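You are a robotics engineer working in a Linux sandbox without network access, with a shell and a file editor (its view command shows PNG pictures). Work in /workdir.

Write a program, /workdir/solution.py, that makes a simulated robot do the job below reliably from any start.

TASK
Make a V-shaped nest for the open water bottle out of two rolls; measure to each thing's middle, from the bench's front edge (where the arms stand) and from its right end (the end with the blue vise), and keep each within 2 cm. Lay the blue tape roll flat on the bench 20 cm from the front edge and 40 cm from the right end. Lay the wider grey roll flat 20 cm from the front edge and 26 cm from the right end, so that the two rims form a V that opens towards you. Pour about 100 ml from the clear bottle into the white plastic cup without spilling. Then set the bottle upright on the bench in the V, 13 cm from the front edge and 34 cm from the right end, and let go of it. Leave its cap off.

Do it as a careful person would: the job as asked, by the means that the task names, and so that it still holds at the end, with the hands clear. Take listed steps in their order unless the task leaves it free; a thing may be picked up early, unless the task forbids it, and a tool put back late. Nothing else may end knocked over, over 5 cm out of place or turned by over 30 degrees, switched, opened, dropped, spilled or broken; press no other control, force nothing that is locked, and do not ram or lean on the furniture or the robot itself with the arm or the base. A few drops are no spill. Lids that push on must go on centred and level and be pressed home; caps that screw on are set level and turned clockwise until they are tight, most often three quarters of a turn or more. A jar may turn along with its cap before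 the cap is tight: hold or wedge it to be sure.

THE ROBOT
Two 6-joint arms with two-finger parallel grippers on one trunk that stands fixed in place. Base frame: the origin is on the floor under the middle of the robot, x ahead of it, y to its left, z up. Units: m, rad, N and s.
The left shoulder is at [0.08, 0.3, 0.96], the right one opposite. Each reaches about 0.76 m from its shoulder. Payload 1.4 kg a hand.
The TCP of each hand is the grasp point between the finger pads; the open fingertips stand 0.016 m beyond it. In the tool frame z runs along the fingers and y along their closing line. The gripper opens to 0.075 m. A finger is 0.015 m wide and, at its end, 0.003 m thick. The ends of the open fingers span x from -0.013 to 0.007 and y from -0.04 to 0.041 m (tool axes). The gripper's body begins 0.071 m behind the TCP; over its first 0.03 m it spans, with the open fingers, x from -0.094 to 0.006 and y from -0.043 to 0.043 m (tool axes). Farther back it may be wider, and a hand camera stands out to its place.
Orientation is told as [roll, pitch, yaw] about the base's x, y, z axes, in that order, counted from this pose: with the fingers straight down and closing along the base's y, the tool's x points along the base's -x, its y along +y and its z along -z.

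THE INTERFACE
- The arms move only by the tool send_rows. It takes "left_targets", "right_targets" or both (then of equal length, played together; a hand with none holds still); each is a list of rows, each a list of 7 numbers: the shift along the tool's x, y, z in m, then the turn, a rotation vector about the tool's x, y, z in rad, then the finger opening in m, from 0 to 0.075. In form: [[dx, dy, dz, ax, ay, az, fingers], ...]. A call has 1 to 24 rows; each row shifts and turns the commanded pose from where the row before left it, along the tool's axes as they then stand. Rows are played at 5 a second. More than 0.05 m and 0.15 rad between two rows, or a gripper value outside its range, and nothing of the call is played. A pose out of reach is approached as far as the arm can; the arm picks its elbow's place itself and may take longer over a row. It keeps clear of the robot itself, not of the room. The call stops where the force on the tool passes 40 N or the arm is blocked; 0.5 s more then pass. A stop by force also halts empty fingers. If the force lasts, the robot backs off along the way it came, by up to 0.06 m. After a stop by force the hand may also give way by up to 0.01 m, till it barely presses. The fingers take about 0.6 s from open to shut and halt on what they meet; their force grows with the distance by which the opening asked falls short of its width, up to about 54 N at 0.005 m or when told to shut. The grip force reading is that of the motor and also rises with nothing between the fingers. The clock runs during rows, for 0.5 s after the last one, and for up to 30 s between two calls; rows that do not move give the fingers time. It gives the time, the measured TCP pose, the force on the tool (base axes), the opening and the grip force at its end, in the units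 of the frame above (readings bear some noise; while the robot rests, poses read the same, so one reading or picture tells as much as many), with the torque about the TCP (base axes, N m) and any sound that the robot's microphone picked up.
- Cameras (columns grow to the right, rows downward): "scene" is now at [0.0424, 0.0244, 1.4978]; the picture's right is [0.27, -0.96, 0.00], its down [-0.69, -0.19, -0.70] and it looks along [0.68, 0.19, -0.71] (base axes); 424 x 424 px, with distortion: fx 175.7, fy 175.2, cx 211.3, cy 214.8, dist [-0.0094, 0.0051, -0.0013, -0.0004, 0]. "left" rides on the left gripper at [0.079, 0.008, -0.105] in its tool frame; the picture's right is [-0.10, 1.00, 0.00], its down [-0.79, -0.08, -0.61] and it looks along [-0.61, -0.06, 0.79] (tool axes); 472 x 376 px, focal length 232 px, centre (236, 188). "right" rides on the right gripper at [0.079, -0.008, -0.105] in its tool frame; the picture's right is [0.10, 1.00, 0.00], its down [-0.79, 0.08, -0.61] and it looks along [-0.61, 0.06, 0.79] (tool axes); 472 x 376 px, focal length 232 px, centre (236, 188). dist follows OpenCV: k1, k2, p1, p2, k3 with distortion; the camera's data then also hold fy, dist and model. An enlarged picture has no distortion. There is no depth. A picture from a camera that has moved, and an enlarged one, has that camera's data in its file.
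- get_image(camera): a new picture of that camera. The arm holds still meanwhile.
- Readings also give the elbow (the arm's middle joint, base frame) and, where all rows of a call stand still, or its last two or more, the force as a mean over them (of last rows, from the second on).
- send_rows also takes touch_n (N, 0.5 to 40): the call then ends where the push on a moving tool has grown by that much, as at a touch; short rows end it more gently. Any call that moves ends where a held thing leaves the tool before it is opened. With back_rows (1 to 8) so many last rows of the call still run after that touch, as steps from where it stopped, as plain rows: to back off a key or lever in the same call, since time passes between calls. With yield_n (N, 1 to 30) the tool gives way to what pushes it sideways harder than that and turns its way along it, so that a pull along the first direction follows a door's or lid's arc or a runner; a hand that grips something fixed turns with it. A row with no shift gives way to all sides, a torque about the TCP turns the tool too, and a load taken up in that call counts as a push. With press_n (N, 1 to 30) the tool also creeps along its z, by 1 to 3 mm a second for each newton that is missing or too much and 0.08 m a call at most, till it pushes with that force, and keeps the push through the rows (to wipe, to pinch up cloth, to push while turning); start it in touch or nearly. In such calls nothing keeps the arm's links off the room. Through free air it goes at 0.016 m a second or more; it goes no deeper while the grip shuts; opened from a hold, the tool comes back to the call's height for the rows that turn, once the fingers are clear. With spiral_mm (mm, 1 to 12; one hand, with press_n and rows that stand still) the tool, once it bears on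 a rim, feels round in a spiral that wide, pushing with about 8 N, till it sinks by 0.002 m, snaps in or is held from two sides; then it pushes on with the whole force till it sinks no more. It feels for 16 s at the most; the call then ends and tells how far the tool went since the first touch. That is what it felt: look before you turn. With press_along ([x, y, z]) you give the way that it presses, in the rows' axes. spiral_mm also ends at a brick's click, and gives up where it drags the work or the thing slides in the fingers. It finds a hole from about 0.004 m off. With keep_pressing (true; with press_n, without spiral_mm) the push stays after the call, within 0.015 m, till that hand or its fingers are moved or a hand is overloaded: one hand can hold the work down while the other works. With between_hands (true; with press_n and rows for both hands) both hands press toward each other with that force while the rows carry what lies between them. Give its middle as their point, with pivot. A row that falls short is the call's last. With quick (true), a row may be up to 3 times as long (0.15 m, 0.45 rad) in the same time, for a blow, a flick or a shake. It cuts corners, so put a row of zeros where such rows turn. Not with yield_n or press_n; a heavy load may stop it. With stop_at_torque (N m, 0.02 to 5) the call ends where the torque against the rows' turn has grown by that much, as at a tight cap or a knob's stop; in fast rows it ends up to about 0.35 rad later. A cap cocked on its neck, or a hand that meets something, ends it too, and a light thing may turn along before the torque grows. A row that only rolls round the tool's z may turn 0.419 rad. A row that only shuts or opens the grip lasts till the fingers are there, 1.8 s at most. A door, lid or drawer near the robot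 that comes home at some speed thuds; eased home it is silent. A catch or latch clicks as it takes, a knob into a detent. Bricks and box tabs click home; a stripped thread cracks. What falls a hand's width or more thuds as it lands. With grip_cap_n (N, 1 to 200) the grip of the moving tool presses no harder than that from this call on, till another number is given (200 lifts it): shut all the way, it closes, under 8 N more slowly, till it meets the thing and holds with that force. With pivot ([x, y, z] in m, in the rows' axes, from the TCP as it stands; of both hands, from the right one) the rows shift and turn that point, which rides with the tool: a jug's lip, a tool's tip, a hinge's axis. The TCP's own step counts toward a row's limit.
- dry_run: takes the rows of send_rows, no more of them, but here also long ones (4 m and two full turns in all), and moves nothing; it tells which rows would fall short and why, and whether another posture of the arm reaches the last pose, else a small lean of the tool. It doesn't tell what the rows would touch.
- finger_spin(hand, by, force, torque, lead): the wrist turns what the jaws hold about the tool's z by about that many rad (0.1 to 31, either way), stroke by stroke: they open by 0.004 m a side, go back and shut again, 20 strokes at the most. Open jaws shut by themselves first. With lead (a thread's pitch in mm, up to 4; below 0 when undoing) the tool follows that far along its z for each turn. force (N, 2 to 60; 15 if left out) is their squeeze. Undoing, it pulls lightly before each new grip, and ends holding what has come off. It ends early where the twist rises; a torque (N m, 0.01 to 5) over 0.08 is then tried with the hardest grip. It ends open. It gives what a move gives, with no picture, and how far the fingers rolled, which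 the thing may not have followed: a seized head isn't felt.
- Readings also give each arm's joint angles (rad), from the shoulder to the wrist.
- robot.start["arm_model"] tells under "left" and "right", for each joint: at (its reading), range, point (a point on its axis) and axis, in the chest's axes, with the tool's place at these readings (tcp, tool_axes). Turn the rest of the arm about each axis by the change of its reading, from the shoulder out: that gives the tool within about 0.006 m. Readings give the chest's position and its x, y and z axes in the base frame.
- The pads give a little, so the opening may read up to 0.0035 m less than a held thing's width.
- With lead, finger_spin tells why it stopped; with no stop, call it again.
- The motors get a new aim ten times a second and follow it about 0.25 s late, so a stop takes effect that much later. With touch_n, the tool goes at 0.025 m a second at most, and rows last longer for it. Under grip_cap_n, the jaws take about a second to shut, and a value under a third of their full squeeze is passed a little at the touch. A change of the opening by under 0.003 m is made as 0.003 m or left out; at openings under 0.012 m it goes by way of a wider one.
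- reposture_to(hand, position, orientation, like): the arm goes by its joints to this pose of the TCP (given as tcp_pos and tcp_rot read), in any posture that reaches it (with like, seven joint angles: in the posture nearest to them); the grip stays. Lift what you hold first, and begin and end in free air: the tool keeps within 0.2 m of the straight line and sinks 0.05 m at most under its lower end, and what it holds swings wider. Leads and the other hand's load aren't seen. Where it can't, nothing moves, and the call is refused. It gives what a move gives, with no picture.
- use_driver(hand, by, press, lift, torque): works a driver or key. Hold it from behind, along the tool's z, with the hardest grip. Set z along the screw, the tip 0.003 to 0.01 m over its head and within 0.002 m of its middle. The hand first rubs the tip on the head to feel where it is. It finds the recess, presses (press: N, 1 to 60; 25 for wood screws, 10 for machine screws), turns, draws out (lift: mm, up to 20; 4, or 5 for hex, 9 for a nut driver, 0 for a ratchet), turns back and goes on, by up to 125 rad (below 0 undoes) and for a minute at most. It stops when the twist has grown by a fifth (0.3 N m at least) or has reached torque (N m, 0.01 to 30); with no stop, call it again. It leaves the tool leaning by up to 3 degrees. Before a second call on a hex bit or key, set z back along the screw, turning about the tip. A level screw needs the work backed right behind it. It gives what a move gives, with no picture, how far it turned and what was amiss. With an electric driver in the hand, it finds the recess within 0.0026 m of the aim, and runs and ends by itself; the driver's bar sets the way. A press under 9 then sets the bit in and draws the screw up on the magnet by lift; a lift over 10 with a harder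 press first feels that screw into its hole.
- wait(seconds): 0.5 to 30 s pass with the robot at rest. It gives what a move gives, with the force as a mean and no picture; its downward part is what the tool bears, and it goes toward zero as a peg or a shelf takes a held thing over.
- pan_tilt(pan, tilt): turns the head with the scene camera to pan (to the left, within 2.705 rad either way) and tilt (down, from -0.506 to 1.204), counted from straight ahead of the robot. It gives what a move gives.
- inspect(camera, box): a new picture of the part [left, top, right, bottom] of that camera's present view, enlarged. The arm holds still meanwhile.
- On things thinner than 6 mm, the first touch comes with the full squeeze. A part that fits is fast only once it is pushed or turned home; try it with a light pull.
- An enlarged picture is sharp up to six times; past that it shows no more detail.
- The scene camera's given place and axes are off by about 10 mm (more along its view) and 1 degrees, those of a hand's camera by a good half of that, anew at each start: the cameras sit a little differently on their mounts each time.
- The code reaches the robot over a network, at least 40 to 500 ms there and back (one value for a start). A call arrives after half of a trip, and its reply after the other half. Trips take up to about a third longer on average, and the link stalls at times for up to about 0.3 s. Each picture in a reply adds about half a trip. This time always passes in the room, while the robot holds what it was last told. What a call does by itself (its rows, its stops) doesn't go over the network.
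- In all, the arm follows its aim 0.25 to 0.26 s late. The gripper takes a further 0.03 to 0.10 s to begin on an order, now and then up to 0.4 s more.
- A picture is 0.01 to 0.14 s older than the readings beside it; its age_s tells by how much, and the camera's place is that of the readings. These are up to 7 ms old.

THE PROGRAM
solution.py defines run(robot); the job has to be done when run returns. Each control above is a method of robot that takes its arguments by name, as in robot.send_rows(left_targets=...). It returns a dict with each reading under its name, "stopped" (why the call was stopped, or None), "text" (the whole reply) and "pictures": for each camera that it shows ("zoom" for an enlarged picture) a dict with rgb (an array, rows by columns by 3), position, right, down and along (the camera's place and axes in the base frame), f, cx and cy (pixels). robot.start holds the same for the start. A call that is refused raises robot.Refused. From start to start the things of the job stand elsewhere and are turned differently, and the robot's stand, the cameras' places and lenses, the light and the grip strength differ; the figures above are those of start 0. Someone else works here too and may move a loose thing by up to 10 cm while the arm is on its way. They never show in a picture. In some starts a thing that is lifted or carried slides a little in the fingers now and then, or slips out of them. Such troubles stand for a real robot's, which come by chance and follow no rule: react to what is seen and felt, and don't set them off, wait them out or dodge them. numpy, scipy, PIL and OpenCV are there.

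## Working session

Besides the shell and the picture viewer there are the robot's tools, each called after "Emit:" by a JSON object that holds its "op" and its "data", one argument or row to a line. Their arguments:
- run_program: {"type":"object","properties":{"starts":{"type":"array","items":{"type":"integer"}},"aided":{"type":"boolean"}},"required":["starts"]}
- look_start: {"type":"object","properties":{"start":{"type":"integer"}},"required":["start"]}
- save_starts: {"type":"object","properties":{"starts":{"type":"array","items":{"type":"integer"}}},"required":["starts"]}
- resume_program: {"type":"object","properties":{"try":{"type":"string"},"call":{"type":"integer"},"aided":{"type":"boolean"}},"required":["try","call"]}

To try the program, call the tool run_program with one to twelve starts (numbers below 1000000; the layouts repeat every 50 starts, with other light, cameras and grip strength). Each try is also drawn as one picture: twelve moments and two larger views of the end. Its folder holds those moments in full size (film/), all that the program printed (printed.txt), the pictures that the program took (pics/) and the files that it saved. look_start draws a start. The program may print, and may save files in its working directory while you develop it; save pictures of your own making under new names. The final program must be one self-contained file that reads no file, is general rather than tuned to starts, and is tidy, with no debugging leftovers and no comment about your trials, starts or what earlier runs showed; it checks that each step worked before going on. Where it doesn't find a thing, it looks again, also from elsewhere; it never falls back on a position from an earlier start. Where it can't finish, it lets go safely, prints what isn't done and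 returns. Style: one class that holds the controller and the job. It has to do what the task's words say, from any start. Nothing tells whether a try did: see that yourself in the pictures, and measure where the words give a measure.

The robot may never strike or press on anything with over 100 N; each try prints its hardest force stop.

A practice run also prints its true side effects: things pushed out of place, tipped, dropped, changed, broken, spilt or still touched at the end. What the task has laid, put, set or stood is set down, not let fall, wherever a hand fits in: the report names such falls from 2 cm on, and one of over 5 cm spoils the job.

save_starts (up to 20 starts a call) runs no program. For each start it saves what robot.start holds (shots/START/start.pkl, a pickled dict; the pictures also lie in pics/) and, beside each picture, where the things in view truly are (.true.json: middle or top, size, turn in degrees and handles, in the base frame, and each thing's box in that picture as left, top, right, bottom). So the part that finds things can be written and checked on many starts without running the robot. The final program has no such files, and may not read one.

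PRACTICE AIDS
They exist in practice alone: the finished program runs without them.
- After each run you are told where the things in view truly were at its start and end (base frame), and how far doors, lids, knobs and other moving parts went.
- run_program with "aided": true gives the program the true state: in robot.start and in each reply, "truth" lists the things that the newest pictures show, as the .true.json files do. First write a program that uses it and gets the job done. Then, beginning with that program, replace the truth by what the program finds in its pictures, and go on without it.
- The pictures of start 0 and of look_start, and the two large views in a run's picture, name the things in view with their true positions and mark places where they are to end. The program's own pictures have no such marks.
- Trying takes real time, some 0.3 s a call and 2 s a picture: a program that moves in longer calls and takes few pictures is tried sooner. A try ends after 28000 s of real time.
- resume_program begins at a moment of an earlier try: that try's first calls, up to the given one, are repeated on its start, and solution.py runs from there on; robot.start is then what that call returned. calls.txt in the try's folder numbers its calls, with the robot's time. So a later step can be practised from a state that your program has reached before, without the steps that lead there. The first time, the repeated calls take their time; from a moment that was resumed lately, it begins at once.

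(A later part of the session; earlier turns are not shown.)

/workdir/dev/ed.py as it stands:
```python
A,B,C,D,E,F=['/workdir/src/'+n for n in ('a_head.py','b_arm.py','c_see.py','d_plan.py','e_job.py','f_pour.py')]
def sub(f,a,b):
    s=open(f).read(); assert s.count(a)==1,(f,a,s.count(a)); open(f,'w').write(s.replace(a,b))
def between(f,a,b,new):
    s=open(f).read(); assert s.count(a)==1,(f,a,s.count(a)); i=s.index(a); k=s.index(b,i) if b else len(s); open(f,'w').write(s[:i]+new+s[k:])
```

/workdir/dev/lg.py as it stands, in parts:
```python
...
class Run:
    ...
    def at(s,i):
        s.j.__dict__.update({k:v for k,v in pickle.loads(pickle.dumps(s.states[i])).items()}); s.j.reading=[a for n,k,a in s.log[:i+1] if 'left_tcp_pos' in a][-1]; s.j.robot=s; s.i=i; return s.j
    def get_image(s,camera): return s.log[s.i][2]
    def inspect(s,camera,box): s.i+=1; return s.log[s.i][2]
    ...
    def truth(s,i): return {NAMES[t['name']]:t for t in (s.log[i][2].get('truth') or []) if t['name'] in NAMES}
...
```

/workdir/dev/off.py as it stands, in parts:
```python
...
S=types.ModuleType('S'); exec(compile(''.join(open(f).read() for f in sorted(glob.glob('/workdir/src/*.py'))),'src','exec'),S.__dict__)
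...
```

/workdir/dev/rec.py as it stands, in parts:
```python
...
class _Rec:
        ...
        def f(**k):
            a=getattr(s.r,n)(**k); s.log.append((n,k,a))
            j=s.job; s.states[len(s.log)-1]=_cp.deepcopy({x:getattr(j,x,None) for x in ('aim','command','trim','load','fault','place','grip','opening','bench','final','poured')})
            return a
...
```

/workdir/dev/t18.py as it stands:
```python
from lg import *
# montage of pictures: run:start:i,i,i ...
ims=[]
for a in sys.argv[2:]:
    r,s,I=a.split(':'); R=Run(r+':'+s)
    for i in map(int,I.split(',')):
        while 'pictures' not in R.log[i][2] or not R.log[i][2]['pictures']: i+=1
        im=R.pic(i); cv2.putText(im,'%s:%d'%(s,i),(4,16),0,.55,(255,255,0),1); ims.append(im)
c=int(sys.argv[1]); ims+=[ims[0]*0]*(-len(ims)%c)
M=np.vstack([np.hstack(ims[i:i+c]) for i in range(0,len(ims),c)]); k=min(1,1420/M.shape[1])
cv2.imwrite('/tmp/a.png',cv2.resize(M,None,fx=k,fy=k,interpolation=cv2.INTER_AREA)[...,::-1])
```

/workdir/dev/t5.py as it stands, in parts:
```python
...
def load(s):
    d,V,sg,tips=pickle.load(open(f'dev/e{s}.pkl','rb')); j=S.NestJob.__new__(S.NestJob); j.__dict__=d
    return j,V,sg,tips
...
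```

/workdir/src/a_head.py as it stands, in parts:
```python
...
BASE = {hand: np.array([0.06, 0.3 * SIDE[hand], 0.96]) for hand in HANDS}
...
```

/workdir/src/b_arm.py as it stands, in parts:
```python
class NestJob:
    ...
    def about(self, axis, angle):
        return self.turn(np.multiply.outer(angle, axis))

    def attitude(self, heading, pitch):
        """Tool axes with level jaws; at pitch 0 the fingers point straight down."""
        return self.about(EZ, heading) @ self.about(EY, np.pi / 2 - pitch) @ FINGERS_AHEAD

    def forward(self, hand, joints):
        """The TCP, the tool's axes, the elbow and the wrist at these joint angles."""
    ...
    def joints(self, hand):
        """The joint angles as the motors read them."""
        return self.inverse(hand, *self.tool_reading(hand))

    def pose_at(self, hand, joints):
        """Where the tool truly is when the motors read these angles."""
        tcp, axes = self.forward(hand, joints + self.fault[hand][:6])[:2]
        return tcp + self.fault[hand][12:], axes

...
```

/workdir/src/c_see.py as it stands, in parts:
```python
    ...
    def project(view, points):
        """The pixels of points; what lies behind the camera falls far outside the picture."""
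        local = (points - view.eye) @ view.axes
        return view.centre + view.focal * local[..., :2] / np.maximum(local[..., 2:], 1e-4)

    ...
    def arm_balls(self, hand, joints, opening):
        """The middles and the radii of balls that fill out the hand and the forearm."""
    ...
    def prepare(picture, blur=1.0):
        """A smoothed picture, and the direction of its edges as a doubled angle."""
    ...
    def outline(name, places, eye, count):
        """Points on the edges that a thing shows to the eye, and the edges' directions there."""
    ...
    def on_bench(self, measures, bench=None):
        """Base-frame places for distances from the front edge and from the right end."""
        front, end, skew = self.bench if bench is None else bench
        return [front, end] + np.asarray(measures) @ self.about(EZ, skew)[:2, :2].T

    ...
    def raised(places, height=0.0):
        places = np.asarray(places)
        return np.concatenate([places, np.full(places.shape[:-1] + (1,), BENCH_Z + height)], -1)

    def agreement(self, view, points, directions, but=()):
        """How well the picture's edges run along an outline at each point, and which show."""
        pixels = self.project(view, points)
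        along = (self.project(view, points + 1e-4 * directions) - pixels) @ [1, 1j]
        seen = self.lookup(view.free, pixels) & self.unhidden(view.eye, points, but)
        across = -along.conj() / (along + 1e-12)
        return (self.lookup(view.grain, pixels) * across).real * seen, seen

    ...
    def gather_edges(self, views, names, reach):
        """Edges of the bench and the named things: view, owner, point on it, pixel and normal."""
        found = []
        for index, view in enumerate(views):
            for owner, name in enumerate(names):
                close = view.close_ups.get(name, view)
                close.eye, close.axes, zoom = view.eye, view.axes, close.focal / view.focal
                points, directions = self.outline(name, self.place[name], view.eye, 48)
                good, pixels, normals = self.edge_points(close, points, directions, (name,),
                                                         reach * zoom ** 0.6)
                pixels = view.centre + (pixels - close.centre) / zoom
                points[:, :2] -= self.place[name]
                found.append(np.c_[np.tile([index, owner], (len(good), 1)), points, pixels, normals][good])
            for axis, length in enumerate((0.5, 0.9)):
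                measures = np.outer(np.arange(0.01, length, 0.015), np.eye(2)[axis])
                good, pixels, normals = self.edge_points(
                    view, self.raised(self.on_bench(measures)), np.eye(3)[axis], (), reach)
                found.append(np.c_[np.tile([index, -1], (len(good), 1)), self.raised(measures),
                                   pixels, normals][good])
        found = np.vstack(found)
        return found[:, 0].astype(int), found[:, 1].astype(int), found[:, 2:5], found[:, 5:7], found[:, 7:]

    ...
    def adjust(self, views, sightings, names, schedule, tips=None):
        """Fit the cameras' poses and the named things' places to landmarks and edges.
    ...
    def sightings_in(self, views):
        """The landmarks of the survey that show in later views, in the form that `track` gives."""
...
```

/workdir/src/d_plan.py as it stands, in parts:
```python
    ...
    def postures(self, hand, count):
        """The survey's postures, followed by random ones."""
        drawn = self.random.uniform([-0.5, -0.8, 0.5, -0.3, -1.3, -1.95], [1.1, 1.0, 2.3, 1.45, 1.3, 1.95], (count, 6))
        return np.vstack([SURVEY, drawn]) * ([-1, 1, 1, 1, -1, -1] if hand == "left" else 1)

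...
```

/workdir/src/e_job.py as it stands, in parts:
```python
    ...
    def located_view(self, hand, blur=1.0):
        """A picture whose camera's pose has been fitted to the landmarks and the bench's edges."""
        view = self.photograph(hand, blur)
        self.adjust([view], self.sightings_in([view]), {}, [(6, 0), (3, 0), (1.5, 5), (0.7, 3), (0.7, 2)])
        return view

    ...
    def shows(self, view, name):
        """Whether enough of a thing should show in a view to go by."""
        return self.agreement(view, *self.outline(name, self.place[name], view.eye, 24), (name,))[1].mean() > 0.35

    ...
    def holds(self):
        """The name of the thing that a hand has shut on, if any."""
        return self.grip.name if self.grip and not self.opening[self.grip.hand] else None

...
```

View /tmp/a.png

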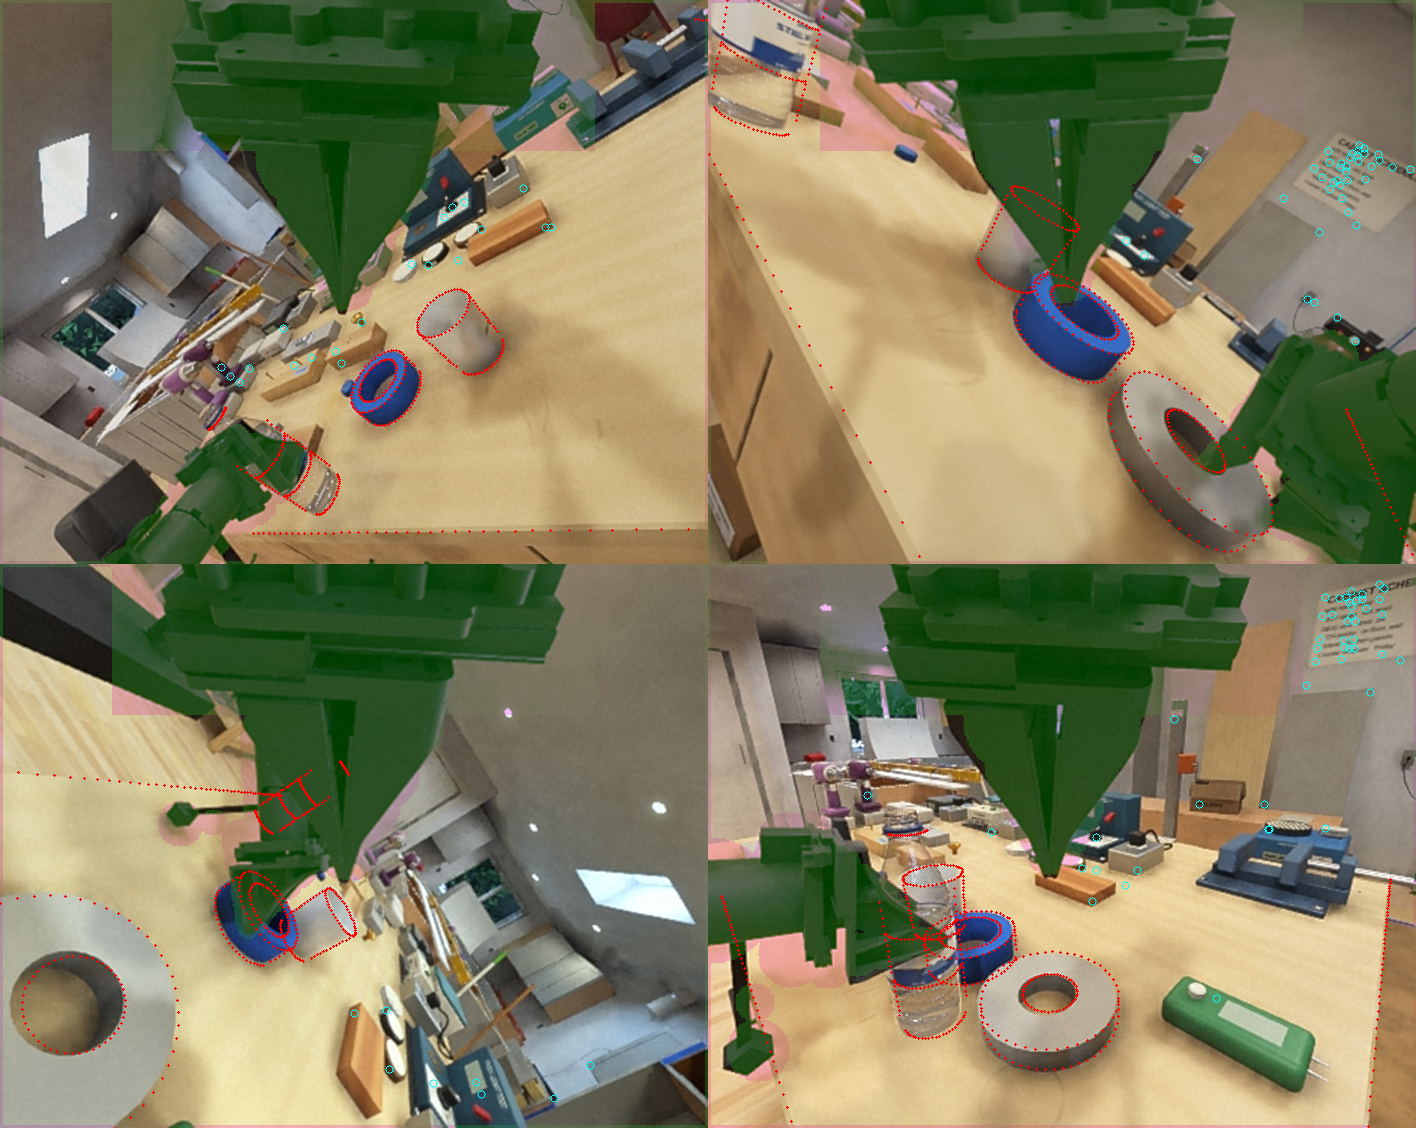

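```bash
cd /workdir; PYTHONPATH=dev python - <<'E'
from ed import *
sub(C,'for axis, length in enumerate((0.5, 0.9)):','for axis, length in enumerate((0.5, 0.9) if len(views) > 1 else ()):')
sub(C,'''        found = []
        for index, view in enumerate(views):
            for owner''','''        found = [np.zeros((0, 9))]
        for index, view in enumerate(views):
            for owner''')
sub(E,'[(6, 0), (3, 0), (1.5, 5), (0.7, 3), (0.7, 2)]','[(slack, 0) for slack in (6, 3, 1.5, 0.7)]')
E
cat > dev/t21.py <<'E'
from lg import *
# true pose residuals of every later view, things fixed at the truth
rows=[]
for a in sys.argv[1:]:
    R=Run(a); corner=truth(int(a.split(':')[1]))['corner']; last=None
    cupoff=None
    for i,(n,k,r) in enumerate(R.log):
        if n!='get_image' or i<24: continue
        j=R.at(i); j.fault=dict(j.surveyed); h=k['camera']; S.note=lambda *a:None; S.PLAY_SPREAD=.012
        if last is not None and np.abs(j.joints(h)-last).max()<1e-3: continue
        last=j.joints(h); held=j.holds(); v=j.located_view(h); T=R.truth(i)
        for m,t in T.items():
            c=np.array(t['centre'][:2])
            j.place[m]=j.on_bench(c-corner+[.004,0])
        ref={m:(.0001 if m!='cup' else .0007) for m in T if m!=held and j.shows(v,m) and T[m]['tilt']==0}
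        if len(ref)<1: continue
        sg=j.sightings_in([v]); j.adjust([v],sg,ref,[(.7,x) for x in (12,9,6,4,3,2,2)])
        fit=[ (lambda f,s:f.sum()/max(s.sum(),1))(*j.agreement(v,*j.outline(m,j.place[m],v.eye,48),(m,))) for m in ref]
        p0,A0=j.pose_at(h,v.joints); p1,A1=j.pose_at(h,v.joints+v.play); hd=np.arctan2(*(p0-S.BASE[h])[1::-1]); Rz=j.about(S.EZ,hd)
        d=(p1-p0)@Rz; rot=S.Rotation.from_matrix(A1@A0.T).as_rotvec()@Rz
        own=j.grip is not None and j.grip.hand==h
        rows.append((a,i,h,j.load[h],v.joints,v.play,d,rot,len(ref),min(fit),len(sg[0]),own))
        if own: print(a,i,h[0],j.grip.name[:4],'load %.1f'%j.load[h],'r %.2f'%np.linalg.norm((p0-S.BASE[h])[:2]),len(ref),'%.2f'%min(fit),len(sg[0]),'d',(d*1e3).round().astype(int),'rot',np.degrees(rot).round(1))
pickle.dump(rows,open('/tmp/rows_%s.pkl'%sys.argv[1].replace(':','_'),'wb'))
E
export OMP_NUM_THREADS=1 OPENBLAS_NUM_THREADS=1; (python dev/t21.py 012:1 012:8 > /tmp/o1 &  python dev/t21.py 012:14 012:25 > /tmp/o2; wait); grep 012:1 /tmp/o1; grep 012:14 /tmp/o2
```

```text
012:1 30 l bott load 0.0 r 0.35 3 0.38 24 d [ 1 -1 -2] rot [-0.2  0.1 -0.1]
012:1 32 l bott load 0.0 r 0.36 3 0.61 14 d [ 2 -1 -3] rot [-0.1  0.1 -0.1]
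012:1 35 l bott load 0.0 r 0.39 3 0.49 15 d [-1  0 -3] rot [-0.2  0.3 -0. ]
012:1 38 l bott load 0.0 r 0.43 2 0.37 14 d [-2  0 -3] rot [-0.4  0.3 -0. ]
012:1 40 l bott load 0.0 r 0.43 1 0.84 16 d [ 4  0 -3] rot [-0.2  0.2 -0. ]
012:1 43 l bott load 4.0 r 0.43 1 0.88 12 d [ 0 -2 -4] rot [-0.2  0.5 -0.1]
012:1 50 l bott load 4.0 r 0.42 1 0.89 9 d [-2  0 -5] rot [-0.4  0.4 -0.1]
012:1 75 l tape load 0.0 r 0.51 2 0.75 15 d [ 3 -1 -2] rot [-0.1  0.2  0.1]
012:1 77 l tape load 0.0 r 0.54 2 0.74 13 d [ 4  1 -3] rot [-0.3  0.2  0.2]
012:1 80 l tape load 0.0 r 0.54 2 0.78 10 d [ 4  1 -3] rot [-0.2  0.2  0.3]
012:1 83 l tape load 0.0 r 0.54 2 0.78 6 d [ 4  1 -3] rot [-0.3  0.3  0.2]
012:1 85 l tape load 0.0 r 0.54 1 0.74 4 d [ 5  1 -4] rot [-0.4  0.2  0.3]
012:1 89 l tape load 1.0 r 0.54 1 0.79 2 d [ 4  0 -6] rot [-0.5  0.5  0.3]
012:1 103 l tape load 1.0 r 0.62 1 0.88 32 d [ 0  5 -5] rot [ 0.3  0.6 -0.1]
012:1 141 r grey load 0.0 r 0.47 1 0.88 16 d [ 3  1 -2] rot [0.3 0.2 0. ]
012:1 144 r grey load 0.0 r 0.51 1 0.83 10 d [ 3  3 -2] rot [0.2 0.2 0.2]
012:1 147 r grey load 0.0 r 0.51 1 0.86 11 d [ 3  2 -1] rot [0.2 0.2 0.1]
012:1 150 r grey load 0.0 r 0.51 1 0.84 14 d [ 3  0 -2] rot [0.2 0.1 0. ]
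012:1 161 r grey load 1.5 r 0.59 1 0.54 4 d [-4  0 -5] rot [-0.5  1.2  0.1]
012:1 183 l bott load 0.0 r 0.35 1 0.21 40 d [ 0 -3 -1] rot [-0.1  0.  -0.3]
012:1 188 l bott load 0.0 r 0.36 1 0.21 31 d [ 0  0 -1] rot [-0.3  0.  -0.2]
012:1 191 l bott load 0.0 r 0.39 1 0.21 35 d [ 2  0 -2] rot [-0.2  0.1 -0.3]
012:1 194 l bott load 0.0 r 0.42 1 0.34 34 d [ 0 -3 -1] rot [-0.3  0.1 -0.3]
012:1 206 l bott load 4.0 r 0.53 1 0.85 10 d [ 2  0 -7] rot [0.7 0.5 0.1]
012:1 215 l bott load 4.0 r 0.53 1 0.47 5 d [ 1  2 -4] rot [ 0.4  0.2 -0.1]
012:1 285 l bott load 4.0 r 0.58 2 0.81 20 d [ 5  0 -7] rot [ 0.8  0.6 -0.4]
012:14 30 r bott load 0.0 r 0.53 2 0.07 17 d [-2 -2 -2] rot [ 0.5 -0.2  0.4]
012:14 32 r bott load 0.0 r 0.54 3 0.15 17 d [-4  0 -2] rot [0.1 0.3 0.1]
012:14 35 r bott load 0.0 r 0.57 2 0.16 21 d [-3  0 -1] rot [0.2 0.2 0.2]
012:14 38 r bott load 0.0 r 0.61 1 -0.01 20 d [ 0 -1  1] rot [ 0.8 -0.2 -0.1]
012:14 85 l cup load 0.0 r 0.61 1 0.79 38 d [ 1  2 -4] rot [0.2 0.4 0.1]
012:14 88 l cup load 0.0 r 0.65 1 0.79 24 d [ 0  0 -4] rot [0.2 0.5 0. ]
012:14 93 l cup load 0.0 r 0.65 1 0.74 19 d [ 0  0 -5] rot [ 0.4  0.6 -0.1]
012:14 96 l cup load 0.0 r 0.65 1 0.70 10 d [ 3  1 -5] rot [ 0.1  0.4 -0.1]
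012:14 137 l tape load 0.0 r 0.54 2 0.72 1 d [ 5  0 -4] rot [0.2 0.7 0.4]
012:14 139 l tape load 0.0 r 0.58 2 0.70 1 d [ 4 -2 -3] rot [0.1 0.6 0. ]
012:14 142 l tape load 0.0 r 0.58 2 0.70 0 d [ 4 -1 -3] rot [ 0.   0.6 -0.2]
012:14 145 l tape load 0.0 r 0.58 2 0.62 0 d [ 4  0 -3] rot [-0.2  0.7 -0. ]
012:14 147 l tape load 0.0 r 0.58 1 0.74 0 d [ 6  0 -4] rot [-0.3  0.1 -0.1]
012:14 150 l tape load 1.0 r 0.58 1 0.18 1 d [3 0 5] rot [ 0.2 -1.1  0.8]
012:14 199 r grey load 0.0 r 0.49 1 0.85 0 d [ 2  2 -3] rot [ 0.1  0.6 -0.2]
012:14 201 r grey load 0.0 r 0.53 1 0.08 1 d [ -4   0 -11] rot [-0.2  1.9  0. ]
012:14 204 r grey load 0.0 r 0.53 1 0.85 0 d [ 2  0 -3] rot [-0.   0.5 -0.5]
012:14 207 r grey load 0.0 r 0.53 1 0.79 0 d [ 2  0 -3] rot [ 0.   0.6 -0.5]
012:14 217 r grey load 1.5 r 0.58 1 0.61 2 d [ 2 -2 -6] rot [ 1.1 -0.  -0.1]
012:14 243 l bott load 0.0 r 0.34 2 0.65 6 d [ 4 -3 -5] rot [-0.1  0.1 -0.3]
012:14 248 l bott load 0.0 r 0.36 2 0.39 7 d [ 0 -3 -3] rot [0.4 0.3 0.2]
012:14 251 l bott load 0.0 r 0.39 2 0.41 8 d [-1 -4 -2] rot [ 0.8  0.2 -0. ]
012:14 254 l bott load 0.0 r 0.42 2 0.29 10 d [-3 -3 -3] rot [0.7 0.2 0. ]
012:14 256 l bott load 0.0 r 0.42 1 0.82 4 d [ 4 -4 -3] rot [0.5 0.2 0. ]
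012:14 258 l bott load 4.0 r 0.42 1 0.82 7 d [ 2 -3 -5] rot [ 0.3  0.6 -0. ]
012:14 265 l bott load 4.0 r 0.60 1 0.15 2 d [-1 -1  4] rot [ 0.7 -0.   0.3]
012:14 274 l bott load 4.0 r 0.60 1 0.68 2 d [ 3  2 -4] rot [0.2 0.4 0. ]
012:14 345 l bott load 4.0 r 0.60 2 0.73 10 d [ 3  0 -6] rot [ 0.5  0.8 -0.3]
```

```bash
cd /workdir; python dev/lg.py 012:14 343 379 | sed "s/{.*'bottle': //;s/, 'cup.*//" | cut -c1-150
```

```text
343 466.4 l 5 tcp [118 337 115] err [0.9 0.4 1.2] [ 0.2 -0.1 -0.1  0.2 -0.4  0.1] w 0.0633 F [-4.2, 3.7, -2.8]  
344 467.6 l 3 tcp [122 336 114] err [-1.3 -0.5  0. ] [-0.1 -0.1  0.2 -0.  -0.   0.1] w 0.0633 F [-5.3, 3.9, -3.0]  
345 get_image left ([0.552, -0.067, 0.976], 1)
346 469.1 l 3 tcp [123 336 107] err [-0.1 -0.9  0. ] [-0.   0.1  0.  -0.3 -0.2  0.1] w 0.0633 F [-0.6, -0.1, -0.2]  
347 470.4 l 3 tcp [125 335 105] err [ 0.9 -1.9  2.6] [-0.1  0.1 -0.5 -0.1  0.   0. ] w 0.0633 F [-1.8, 0.2, -0.3]  
348 471.9 l 4 tcp [124 335 102] err [ 0.6 -1.8  3.5] [-0.1 -0.  -0.1 -0.7 -0.1  0. ] w 0.0633 F [0.9, -0.6, 4.0]  
349 get_image right ([0.555, -0.068, 0.967], 0)
350 inspect right ([0.555, -0.068, 0.967], 0)
351 inspect right ([0.555, -0.068, 0.967], 0)
352 inspect right ([0.555, -0.068, 0.967], 0)
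353 475.4 l 4 tcp [126 335 106] err [ 2.6 -1.6 -3.6] [ 0.1  1.  -0.7 -0.3 -0.1 -0. ] w 0.0633 F [-1.1, 0.3, -5.8]  
354 476.7 l 3 tcp [119 340 105] err [ 3.  -3.4 -1.9] [ 0.   1.1 -0.5 -1.4 -0.2  0. ] w 0.0633 F [3.1, -3.1, -1.4]  
355 477.8 l 2 tcp [117 342 105] err [ 0.8 -1.1 -1.4] [ 0.   0.4  0.  -0.8 -0.2 -0.1] w 0.0633 F [3.1, -3.4, -4.2]  
356 478.8 l 2 tcp [116 344 105] err [ 0.2  0.5 -1.6] [-0.   0.3  0.3 -0.8  0.3  0. ] w 0.0633 F [3.9, -3.8, -4.2]  
357 479.9 l 2 tcp [116 344 106] err [ 0.1  0.6 -1.4] [-0.   0.2  0.3 -0.8  0.3  0. ] w 0.0633 F [2.3, -3.3, -4.0]  
358 480.9 l 2 tcp [116 344 106] err [-0.5  0.9 -1. ] [ 0.  -0.1  0.3 -0.   0.1 -0.1] w 0.0633 F [2.3, -3.4, -3.4]  
359 482.0 l 2 tcp [116 345 106] err [-0.3  1.1 -1.1] [ 0.  -0.   0.2 -0.   0.2 -0.1] w 0.0633 F [0.5, -0.5, -4.5]  
360 483.3 l 3 tcp [116 345 105] err [-0.2  1.2  3.1] [ 0.1 -0.5 -0.1  0.8  0.1 -0. ] w 0.0633 F [0.4, 0.5, -0.7]  
361 484.7 l 4 tcp [115 344 103] err [-1.1  0.8  4.3] [-0.  -0.8 -0.   1.   0.  -0.1] w 0.0633 F [1.8, -1.4, 2.7]  
362 get_image right ([0.546, -0.057, 0.967], 1)
363 inspect right ([0.546, -0.057, 0.967], 1)
364 inspect right ([0.546, -0.057, 0.967], 1)
365 inspect right ([0.546, -0.057, 0.967], 1)
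366 488.2 l 4 tcp [116 343 113] err [0.2 0.  3.6] [-0.  -0.4 -0.6  1.3  0.1 -0.1] w 0.0633 F [0.1, -1.2, -6.1]  
367 489.5 l 3 tcp [115 339 116] err [-3.   0.5  9. ] [-0.2 -1.4  0.3  1.   0.1 -0.1] w 0.0633 F [-3.6, 3.4, -1.8]  
368 490.6 l 2 tcp [118 338 107] err [-0.6  0.2 -0.1] [-0.  -0.1 -0.1  0.5  0.  -0. ] w 0.0633 F [-2.2, 3.8, -1.9]  
369 491.6 l 2 tcp [118 337 108] err [-0.1 -1.   0.8] [-0.1  0.  -0.2  0.1  0.  -0.1] w 0.0633 F [-2.2, 2.1, -1.1]  
370 492.7 l 2 tcp [119 338 108] err [ 0.3 -0.7  0.9] [-0.   0.  -0.2  0.2  0.  -0.1] w 0.0633 F [-2.1, 1.7, -1.8]  
371 493.8 l 2 tcp [119 338 109] err [ 0.5 -0.6  2. ] [-0.   0.  -0.1 -0.4  0.1  0.3] w 0.0633 F [-2.5, 2.0, -1.6]  
372 494.8 l 2 tcp [119 338 109] err [ 0.7 -0.4  1.9] [ 0.  -0.  -0.1 -0.3 -0.1  0.2] w 0.0633 F [-0.1, 0.2, -1.1]  
373 496.1 l 3 tcp [119 338 105] err [ 1.  -0.2  3. ] [ 0.1 -0.2 -0.4  0.5 -0.2  0.2] w 0.0633 F [-1.4, 0.4, -0.9]  
374 497.5 l 4 tcp [119 338 103] err [0.2 0.  3.7] [ 0.1 -0.4  0.1 -0.1 -0.2  0.1] w 0.0633 F [0.6, -1.5, 3.2]  
375 get_image right ([0.549, -0.065, 0.967], 0)
376 inspect right ([0.549, -0.065, 0.967], 0)
377 inspect right ([0.549, -0.065, 0.967], 0)
378 inspect right ([0.549, -0.065, 0.967], 0)
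379 501.1 l 4 tcp [119 337 107] err [ 1.  -1.  -3.2] [ 0.   0.6 -0.2 -0.4 -0.1  0.1] w 0.0633 F [1.2, -1.1, -5.3]  
```

```bash
cd /workdir; cat > dev/t22.py <<'E'
from lg import *
from scipy.optimize import least_squares
rows=sum([pickle.load(open(f,'rb')) for f in glob.glob('/tmp/rows_*.pkl')],[])
rows=[r for r in rows if r[9]>.45 and (r[10]>=5 or r[8]>=2)]; print(len(rows))
j=Run('012:1').at(100); j.fault={h:np.zeros(15) for h in S.HANDS}
def tq(h,q,load,W):
    pr=q[...,None,:]+1e-5*np.eye(7,6,-1); t,A,e,w=j.forward(h,pr)
    E=W*(t-.1*A[...,2])[...,2]+load*t[...,2]+.6*W*(e+w)[...,2]/2+.8*W*e[...,2]
    return (E[...,1:]-E[...,:1])/1e-5
def pred(x,r):
    a,i,h,load,q=r[:5]; c=np.array([0,x[0],x[1],x[2],x[2],x[2]])*1e-3
    dq=-c*(tq(h,q,load,x[3])-tq(h,j.postures(h,0),0,x[3]).mean(0))
    p0,A0=j.pose_at(h,q); p1,A1=j.pose_at(h,q+dq); Rz=j.about(S.EZ,np.arctan2(*(p0-S.BASE[h])[1::-1]))
    return np.r_[(p1-p0)@Rz*1e3,np.degrees(S.Rotation.from_matrix(A1@A0.T).as_rotvec()@Rz)*6]
Y=np.array([np.r_[r[6]*1e3,np.degrees(r[7])*6] for r in rows]); own=np.array([r[11] for r in rows])
f=lambda x:(np.array([pred(x,r) for r in rows])-Y)
s=least_squares(lambda x:f(x).ravel(),[1,1,3,10.],loss='soft_l1',f_scale=2); print(s.x)
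for m in (own,~own): print(m.sum(),'before',Y[m].mean(0),Y[m].std(0),'\n   after',-f(s.x)[m].mean(0),f(s.x)[m].std(0))
E
python dev/t22.py
```

```text
161
[ 2.935 -6.665 14.507  5.79 ]
70 before [ 2.342  0.168 -3.997  0.238  2.415 -0.399] [1.647 2.284 1.734 1.441 1.186 1.295] 
   after [ 1.535  0.249 -0.964  0.214  0.351 -0.312] [1.732 2.255 2.209 1.4   1.023 1.263]
91 before [ 1.531 -0.204 -2.702 -0.318  0.923 -0.466] [1.614 2.011 1.682 1.471 1.373 1.309] 
   after [ 0.76  -0.133 -0.399 -0.473 -0.344 -0.314] [1.198 1.828 1.889 1.664 1.419 1.137]
```

```bash
cd /workdir; cat > dev/t23.py <<'E'
from lg import *
# unwrap the far inner wall of the cup through the pour; bottle's level before and after
def closeup(R,j,v,i):
    c=j.prepare(R.log[i][2]['pictures']['zoom']); c.eye,c.axes=v.eye,v.axes; c.free=np.ones(c.grain.shape,bool); c.rgb=R.log[i][2]['pictures']['zoom']['rgb']; return c
out=[];bs=[]
for a,i0,b0,b1 in (('012:1',213,206,285),('012:14',272,265,345)):
    R=Run(a); j,v=R.view(i0); c=closeup(R,j,v,i0+1); v.close_ups['cup']=c
    j.place={'cup':j.place['cup']}; j.adjust([v],j.sightings_in([v]),{'cup':.01},[(.7,r) for r in (4,3,2,1.5,1,1)]); c.eye,c.axes=v.eye,v.axes
    t=j.place['cup']-v.eye[:2]; print('elev',np.degrees(np.arctan2(v.eye[2]-.89,np.linalg.norm(t))),np.linalg.norm(t))
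    idx=[k for k in range(i0,len(R.log)) if R.log[k][0]=='inspect' and R.log[k][1]==R.log[i0+1][1] or (k>i0 and R.log[k][0]=='inspect' and R.log[k-1][0] in('wait','send_rows'))]
    ang=np.arctan2(t[1],t[0])+np.linspace(-1.3,1.3,130); H=np.arange(-.005,.09,.00025)[::-1,None,None]
    P=j.raised(j.place['cup'])+np.stack([np.cos(ang),np.sin(ang),0*ang],-1)*(S.CUP_INSIDE+S.CUP_FLARE*H)+H*S.EZ
    for k in ([idx[0]]+idx[-4:]):
        cc=closeup(R,j,v,k); u=cv2.remap(cc.rgb,np.float32(j.project(cc,P)),None,cv2.INTER_LINEAR); u[19::40,:8]=255,0,0; u[19::40,62:68]=255,0,0; out.append(u)
    for b in (b0,b1):
        j,v=R.view(b); g=j.grip; tcp,A=j.pose_at(g.hand,v.joints+v.play); L=j.attitude(0,g.pitch)
        yy,hh=np.meshgrid(np.arange(-.04,.04,.0005),np.arange(.02,.21,.0005)[::-1]); xx=-np.sqrt(np.maximum(.032**2-yy**2,0))
        Pb=tcp+((np.stack([xx,yy,hh],-1)-g.offset)@L)@A.T; u=cv2.remap(v.rgb,np.float32(j.project(v,Pb)),None,cv2.INTER_CUBIC); u[19::20,:6]=255,0,0; u[19::100,:16]=255,0,0; bs.append(u)
o=np.hstack(out); b=np.hstack(bs); b=cv2.resize(b,None,fx=1.6,fy=1.6); b=np.pad(b,((0,0),(0,o.shape[1]-b.shape[1]),(0,0)))
cv2.imwrite('/tmp/a.png',np.vstack([o,b])[...,::-1])
E
python dev/t23.py; grep level runs/012_start1/notes.txt | tail -8 | tr '\n' ' '; grep level runs/012_start14/notes.txt | tail -6| tr '\n' ' '
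```

```text
elev 59.35287687935362 0.2215472569689506
elev 49.654074569042116 0.2994356713983436
248 level [15.0] 0.0107 251 level [13.0] 0.02388 254 level [21.2] 0.04533 257 level [23.0] 0.03957 260 level [25.8] 0.02972 263 level [25.0] 0.038 266 level [28.0] 0.04943 272 level [26.0] 0.05551 313 level [45.0] 0.005408 316 level [7.5] 0.01143 319 level [17.5] 0.05158 322 level [26.0] 0.05217 325 level [29.0] 0.04852 331 level [31.5] 0.07617 
```

View /tmp/a.png

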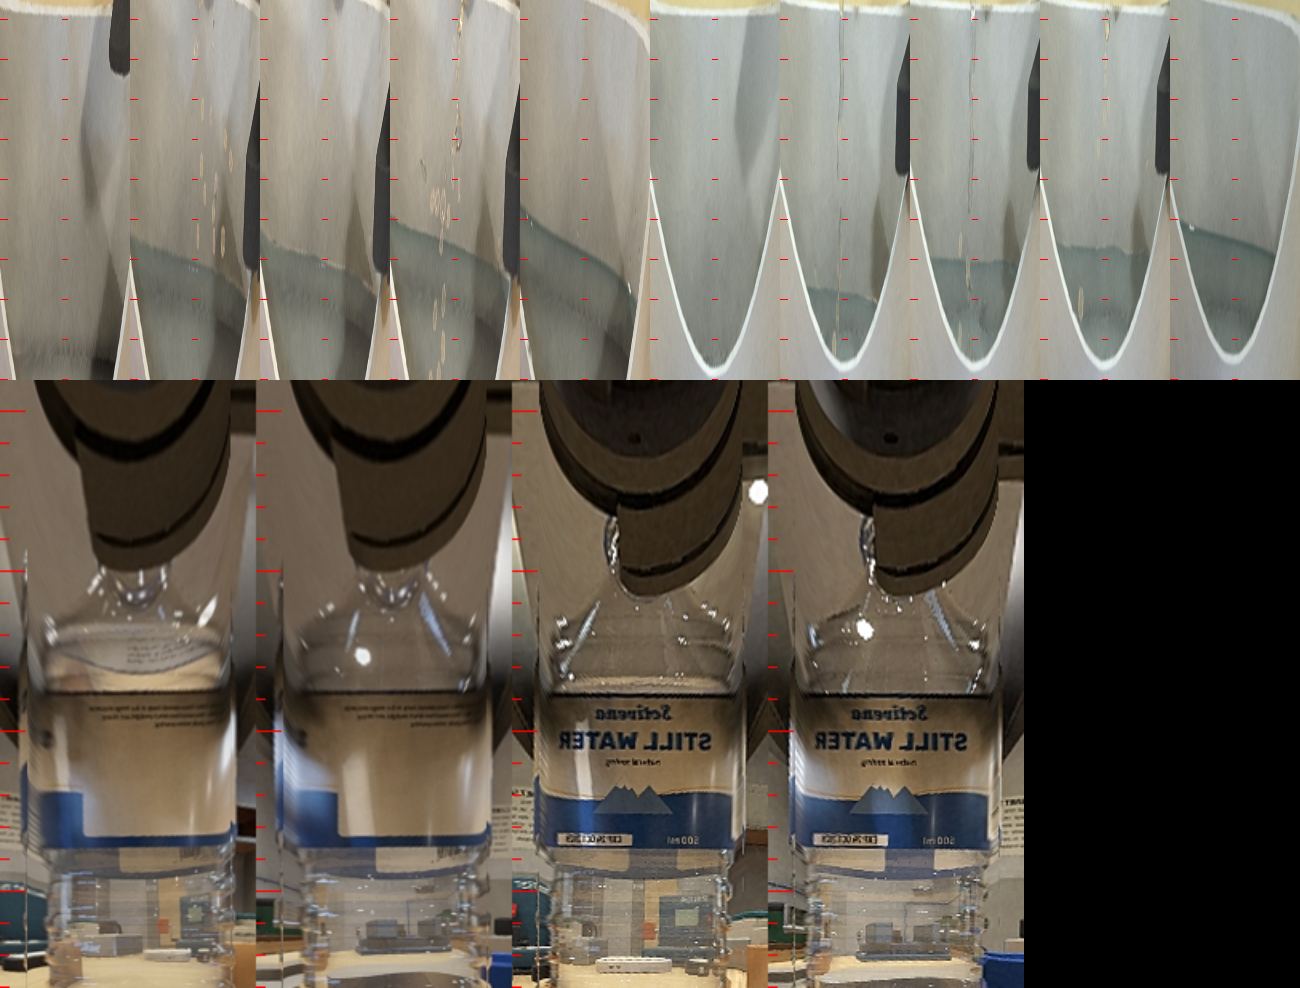

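```bash
cd /workdir; sed -i 's/for k in (\[idx\[0\]\]+idx\[-4:\]):/for k in {"012:1":(214,251,254,257,260,263,266,272),"012:14":(316,325,331)}[a]:/; s/^o=np.hstack(out).*/o=np.hstack(out)/; s/np.vstack(\[o,b\])/o/' dev/t23.py; python dev/t23.py; python - <<'E'
import numpy as np
h=np.arange(.002,.213,.0005)[:,None]; r=np.interp(h,[0,.01,.14,.182,.213],[.027,.031,.031,.0115,.011]); x=np.linspace(-1,1,400)[None,:]
w=2*r*np.sqrt(1-x**2)*r*2/400*.0005*1e6
print('fill',[(f,round(w[h[:,0]<f].sum())) for f in (.117,.133,.15,.17,.213)])
for t in (65,70,75,77,80,82,84,85,86,87,88,89,90,91,92,94):
    a=np.radians(t); z=h*np.cos(a)-x*r*np.sin(a); lip=max(.213*np.cos(a)-.011*np.sin(a),.182*np.cos(a)-.0115*np.sin(a)); print(t,round(w[z<lip].sum()),end=' | ')
E
python dev/lg.py 012:1 249 267 | grep -v inspect | cut -c1-130
```

```text
elev 59.35287687935362 0.2215472569689506
elev 49.654074569042116 0.2994356713983436
fill [(0.117, 344), (0.133, 392), (0.15, 439), (0.17, 469), (0.213, 490)]
65 472 | 70 454 | 75 420 | 77 398 | 80 349 | 82 308 | 84 263 | 85 240 | 86 217 | 87 195 | 88 172 | 89 150 | 90 128 | 91 108 | 92 93 | 94 65 | 249 365.0 l 3 tcp [166 610 127] err [1.1 0.6 4.5] [ 0.1 -0.2 -0.4 -0.2  0.1 -0.1] w 0.0629 F [-0.7, 0.6, -1.8]  
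250 367.3 l 0 tcp [166 609 127] err [1.1 0.5 4.5] [ 0.1 -0.2 -0.3 -0.3 -0.  -0.1] w 0.0629 F [-1.6, 1.7, -1.6]  
252 368.9 l 2 tcp [166 609 129] err [ 1.  -0.3  7.2] [ 0.  -0.3 -0.2 -1.2 -0.1  0.4] w 0.0629 F [-0.2, 0.8, -1.3]  
253 371.1 l 0 tcp [166 608 129] err [ 1.  -0.4  7.1] [-0.  -0.2 -0.3 -1.5 -0.   0.5] w 0.0629 F [0.8, 1.0, -0.5]  
255 372.7 l 2 tcp [165 608 130] err [-0.  -0.6  7.6] [-0.1 -0.3 -0.1 -1.8  0.2  0.3] w 0.0629 F [-0.3, 0.8, -0.9]  
256 375.0 l 0 tcp [165 608 130] err [-0.  -0.7  7.6] [-0.1 -0.2 -0.2 -1.7  0.3  0.3] w 0.0629 F [-0.4, 0.4, -0.5]  
258 376.6 l 2 tcp [165 608 129] err [-0.  -0.7  7.3] [-0.1 -0.3 -0.2 -1.5  0.2 -0.4] w 0.0629 F [-1.4, 1.1, 0.6]  
259 378.8 l 0 tcp [165 608 129] err [-0.  -0.8  7.3] [-0.1 -0.3 -0.2 -1.5  0.2 -0.4] w 0.0629 F [-1.6, 0.9, 0.4]  
261 380.4 l 2 tcp [165 608 129] err [ 0.2 -0.5  7.1] [-0.1 -0.4 -0.2 -1.3  0.2 -0.7] w 0.0629 F [-4.1, 2.0, 1.5]  
262 382.7 l 0 tcp [165 608 129] err [ 0.2 -0.5  7.1] [-0.1 -0.4 -0.2 -1.3  0.2 -0.7] w 0.0629 F [-2.5, 0.8, 1.7]  
264 384.3 l 2 tcp [166 608 131] err [ 1.  -0.9  8.9] [-0.  -0.3 -0.3 -1.8 -0.1  0.2] w 0.0629 F [-1.1, 0.7, 1.7]  
265 386.5 l 0 tcp [166 608 131] err [ 1.  -0.9  8.9] [-0.  -0.3 -0.3 -1.8 -0.1  0.2] w 0.0629 F [-2.2, 0.5, 1.7]  
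267 get_image left {'tape': ([0.627, 0.042, 0.878], 0), 'grey': ([0.629, -0.099, 0.871], 0), 'bottle': ([0.597, 0.253, 0.992], 83)
```

View /tmp/a.png

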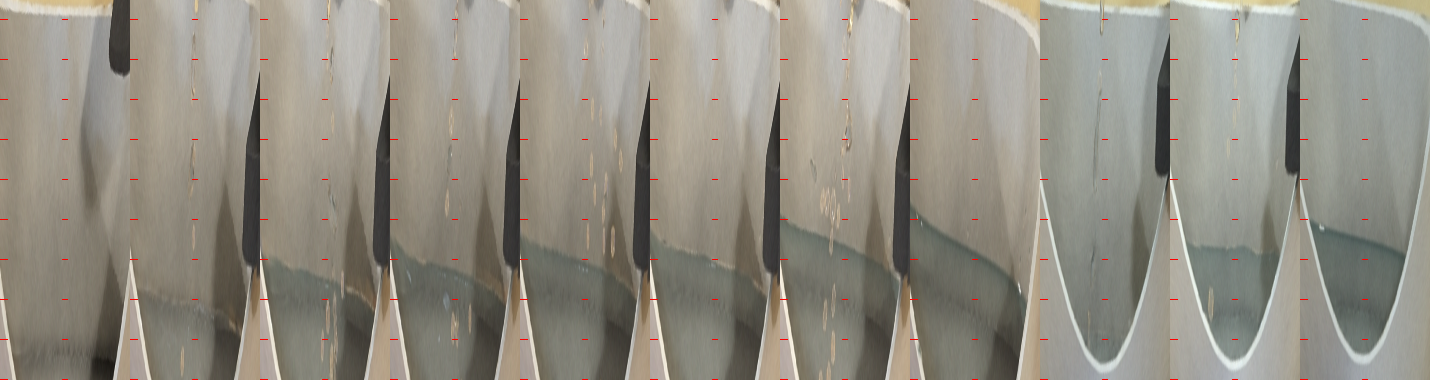

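```bash
cd /workdir; cat > dev/t24.py <<'E'
from lg import *
for a,i0,i1 in (('012:1',207,273),('012:14',266,332)):
    R=Run(a); last=None
    for i in range(i0,i1):
        T=R.truth(i)
        if R.log[i][0] in('inspect','get_image') and 'cup' in T:
            j=R.at(i); g=j.grip; m,r=j.arm_balls(g.hand,j.joints(g.hand),.063)
            G=np.array([np.hypot(max(np.linalg.norm(m[k,:2]-j.place['cup'])-.041,0),max(m[k,2]-.945,0))-r[k] for k in range(len(r))])
            A=j.pose_at(g.hand,j.joints(g.hand))[1]; up=A@(j.attitude(0,g.pitch).T@S.EZ)
            print(i,T['cup']['centre'],T['cup']['tilt'],T['cup']['yaw'],'b',T['bottle']['centre'],T['bottle']['tilt'],'model tilt %.1f'%np.degrees(np.arccos(up[2])),'gap %.1f b%d'%(G.min()*1e3,G.argmin()))
E
python dev/t24.py | awk 'NR<4||NR>10' | awk 'NR<17||NR>24'; python dev/t18.py 3 012:1:248,267,272 012:14:313,326,331
```

```text
207 [0.635, 0.147, 0.903] 0 -10.0 b [0.592, 0.263, 0.976] 1 model tilt 0.3 gap 48.7 b13
208 [0.635, 0.147, 0.903] 0 -10.0 b [0.592, 0.263, 0.976] 1 model tilt 0.3 gap 50.2 b13
213 [0.635, 0.147, 0.903] 0 -10.0 b [0.597, 0.256, 0.985] 51 model tilt 49.5 gap 34.8 b17
233 [0.635, 0.147, 0.903] 0 -10.0 b [0.597, 0.255, 0.985] 66 model tilt 64.6 gap 23.4 b19
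236 [0.635, 0.147, 0.903] 0 -10.0 b [0.595, 0.254, 0.982] 68 model tilt 67.4 gap 20.6 b19
239 [0.635, 0.147, 0.903] 0 -10.0 b [0.596, 0.254, 0.985] 71 model tilt 70.0 gap 20.3 b19
242 [0.635, 0.147, 0.903] 0 -10.0 b [0.596, 0.254, 0.982] 73 model tilt 72.5 gap 17.4 b23
245 [0.635, 0.147, 0.903] 0 -10.0 b [0.597, 0.254, 0.981] 76 model tilt 75.3 gap 14.1 b23
248 [0.635, 0.147, 0.903] 0 -10.0 b [0.597, 0.255, 0.982] 78 model tilt 76.9 gap 12.7 b23
251 [0.636, 0.147, 0.903] 0 -10.0 b [0.597, 0.255, 0.987] 80 model tilt 79.3 gap 12.6 b23
254 [0.636, 0.147, 0.903] 0 -11.0 b [0.597, 0.254, 0.989] 82 model tilt 81.0 gap 12.4 b23
257 [0.636, 0.147, 0.903] 0 -11.0 b [0.596, 0.254, 0.99] 82 model tilt 81.4 gap 12.8 b23
260 [0.636, 0.147, 0.903] 0 -11.0 b [0.596, 0.254, 0.99] 82 model tilt 81.4 gap 12.7 b23
263 [0.636, 0.147, 0.903] 0 -11.0 b [0.597, 0.254, 0.99] 82 model tilt 81.5 gap 12.4 b23
266 [0.636, 0.147, 0.903] 0 -11.0 b [0.597, 0.253, 0.992] 83 model tilt 82.5 gap 12.1 b23
267 [0.636, 0.147, 0.903] 0 -11.0 b [0.597, 0.253, 0.992] 83 model tilt 82.5 gap 12.1 b23
283 [0.694, 0.081, 0.903] 0 -161.0 b [0.668, 0.194, 0.983] 57 model tilt 57.5 gap 30.1 b19
286 [0.694, 0.081, 0.903] 0 -161.0 b [0.669, 0.195, 0.979] 60 model tilt 60.2 gap 24.6 b19
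289 [0.694, 0.081, 0.903] 0 -161.0 b [0.668, 0.194, 0.985] 62 model tilt 62.5 gap 26.5 b19
292 [0.694, 0.081, 0.903] 0 -161.0 b [0.668, 0.194, 0.984] 65 model tilt 64.7 gap 24.6 b19
295 [0.694, 0.081, 0.903] 0 -161.0 b [0.668, 0.195, 0.983] 68 model tilt 67.7 gap 22.2 b19
298 [0.694, 0.081, 0.903] 0 -161.0 b [0.669, 0.194, 0.98] 70 model tilt 69.8 gap 19.6 b19
301 [0.694, 0.081, 0.903] 0 -161.0 b [0.668, 0.195, 0.978] 73 model tilt 72.8 gap 16.3 b23
304 [0.694, 0.081, 0.903] 0 -161.0 b [0.669, 0.194, 0.979] 75 model tilt 74.9 gap 14.5 b23
307 [0.694, 0.081, 0.903] 0 -161.0 b [0.669, 0.194, 0.984] 78 model tilt 77.8 gap 14.5 b23
310 [0.694, 0.081, 0.903] 0 -161.0 b [0.669, 0.193, 0.986] 79 model tilt 79.2 gap 13.7 b23
313 [0.694, 0.082, 0.903] 0 -162.0 b [0.669, 0.193, 0.99] 81 model tilt 81.1 gap 13.5 b23
316 [0.694, 0.082, 0.903] 0 -162.0 b [0.669, 0.192, 0.993] 83 model tilt 83.0 gap 13.6 b23
319 [0.694, 0.082, 0.903] 1 -163.0 b [0.669, 0.19, 0.997] 85 model tilt 84.9 gap 12.9 b23
322 [0.694, 0.082, 0.903] 1 -163.0 b [0.668, 0.189, 1.0] 86 model tilt 86.5 gap 13.3 b23
325 [0.694, 0.082, 0.903] 1 -163.0 b [0.668, 0.189, 1.0] 86 model tilt 86.2 gap 12.4 b23
326 [0.694, 0.082, 0.903] 1 -163.0 b [0.668, 0.189, 1.0] 86 model tilt 86.2 gap 12.4 b23
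331 [0.696, 0.082, 0.903] 0 -161.0 b [0.667, 0.2, 0.976] 1 model tilt 0.2 gap 50.1 b13
```

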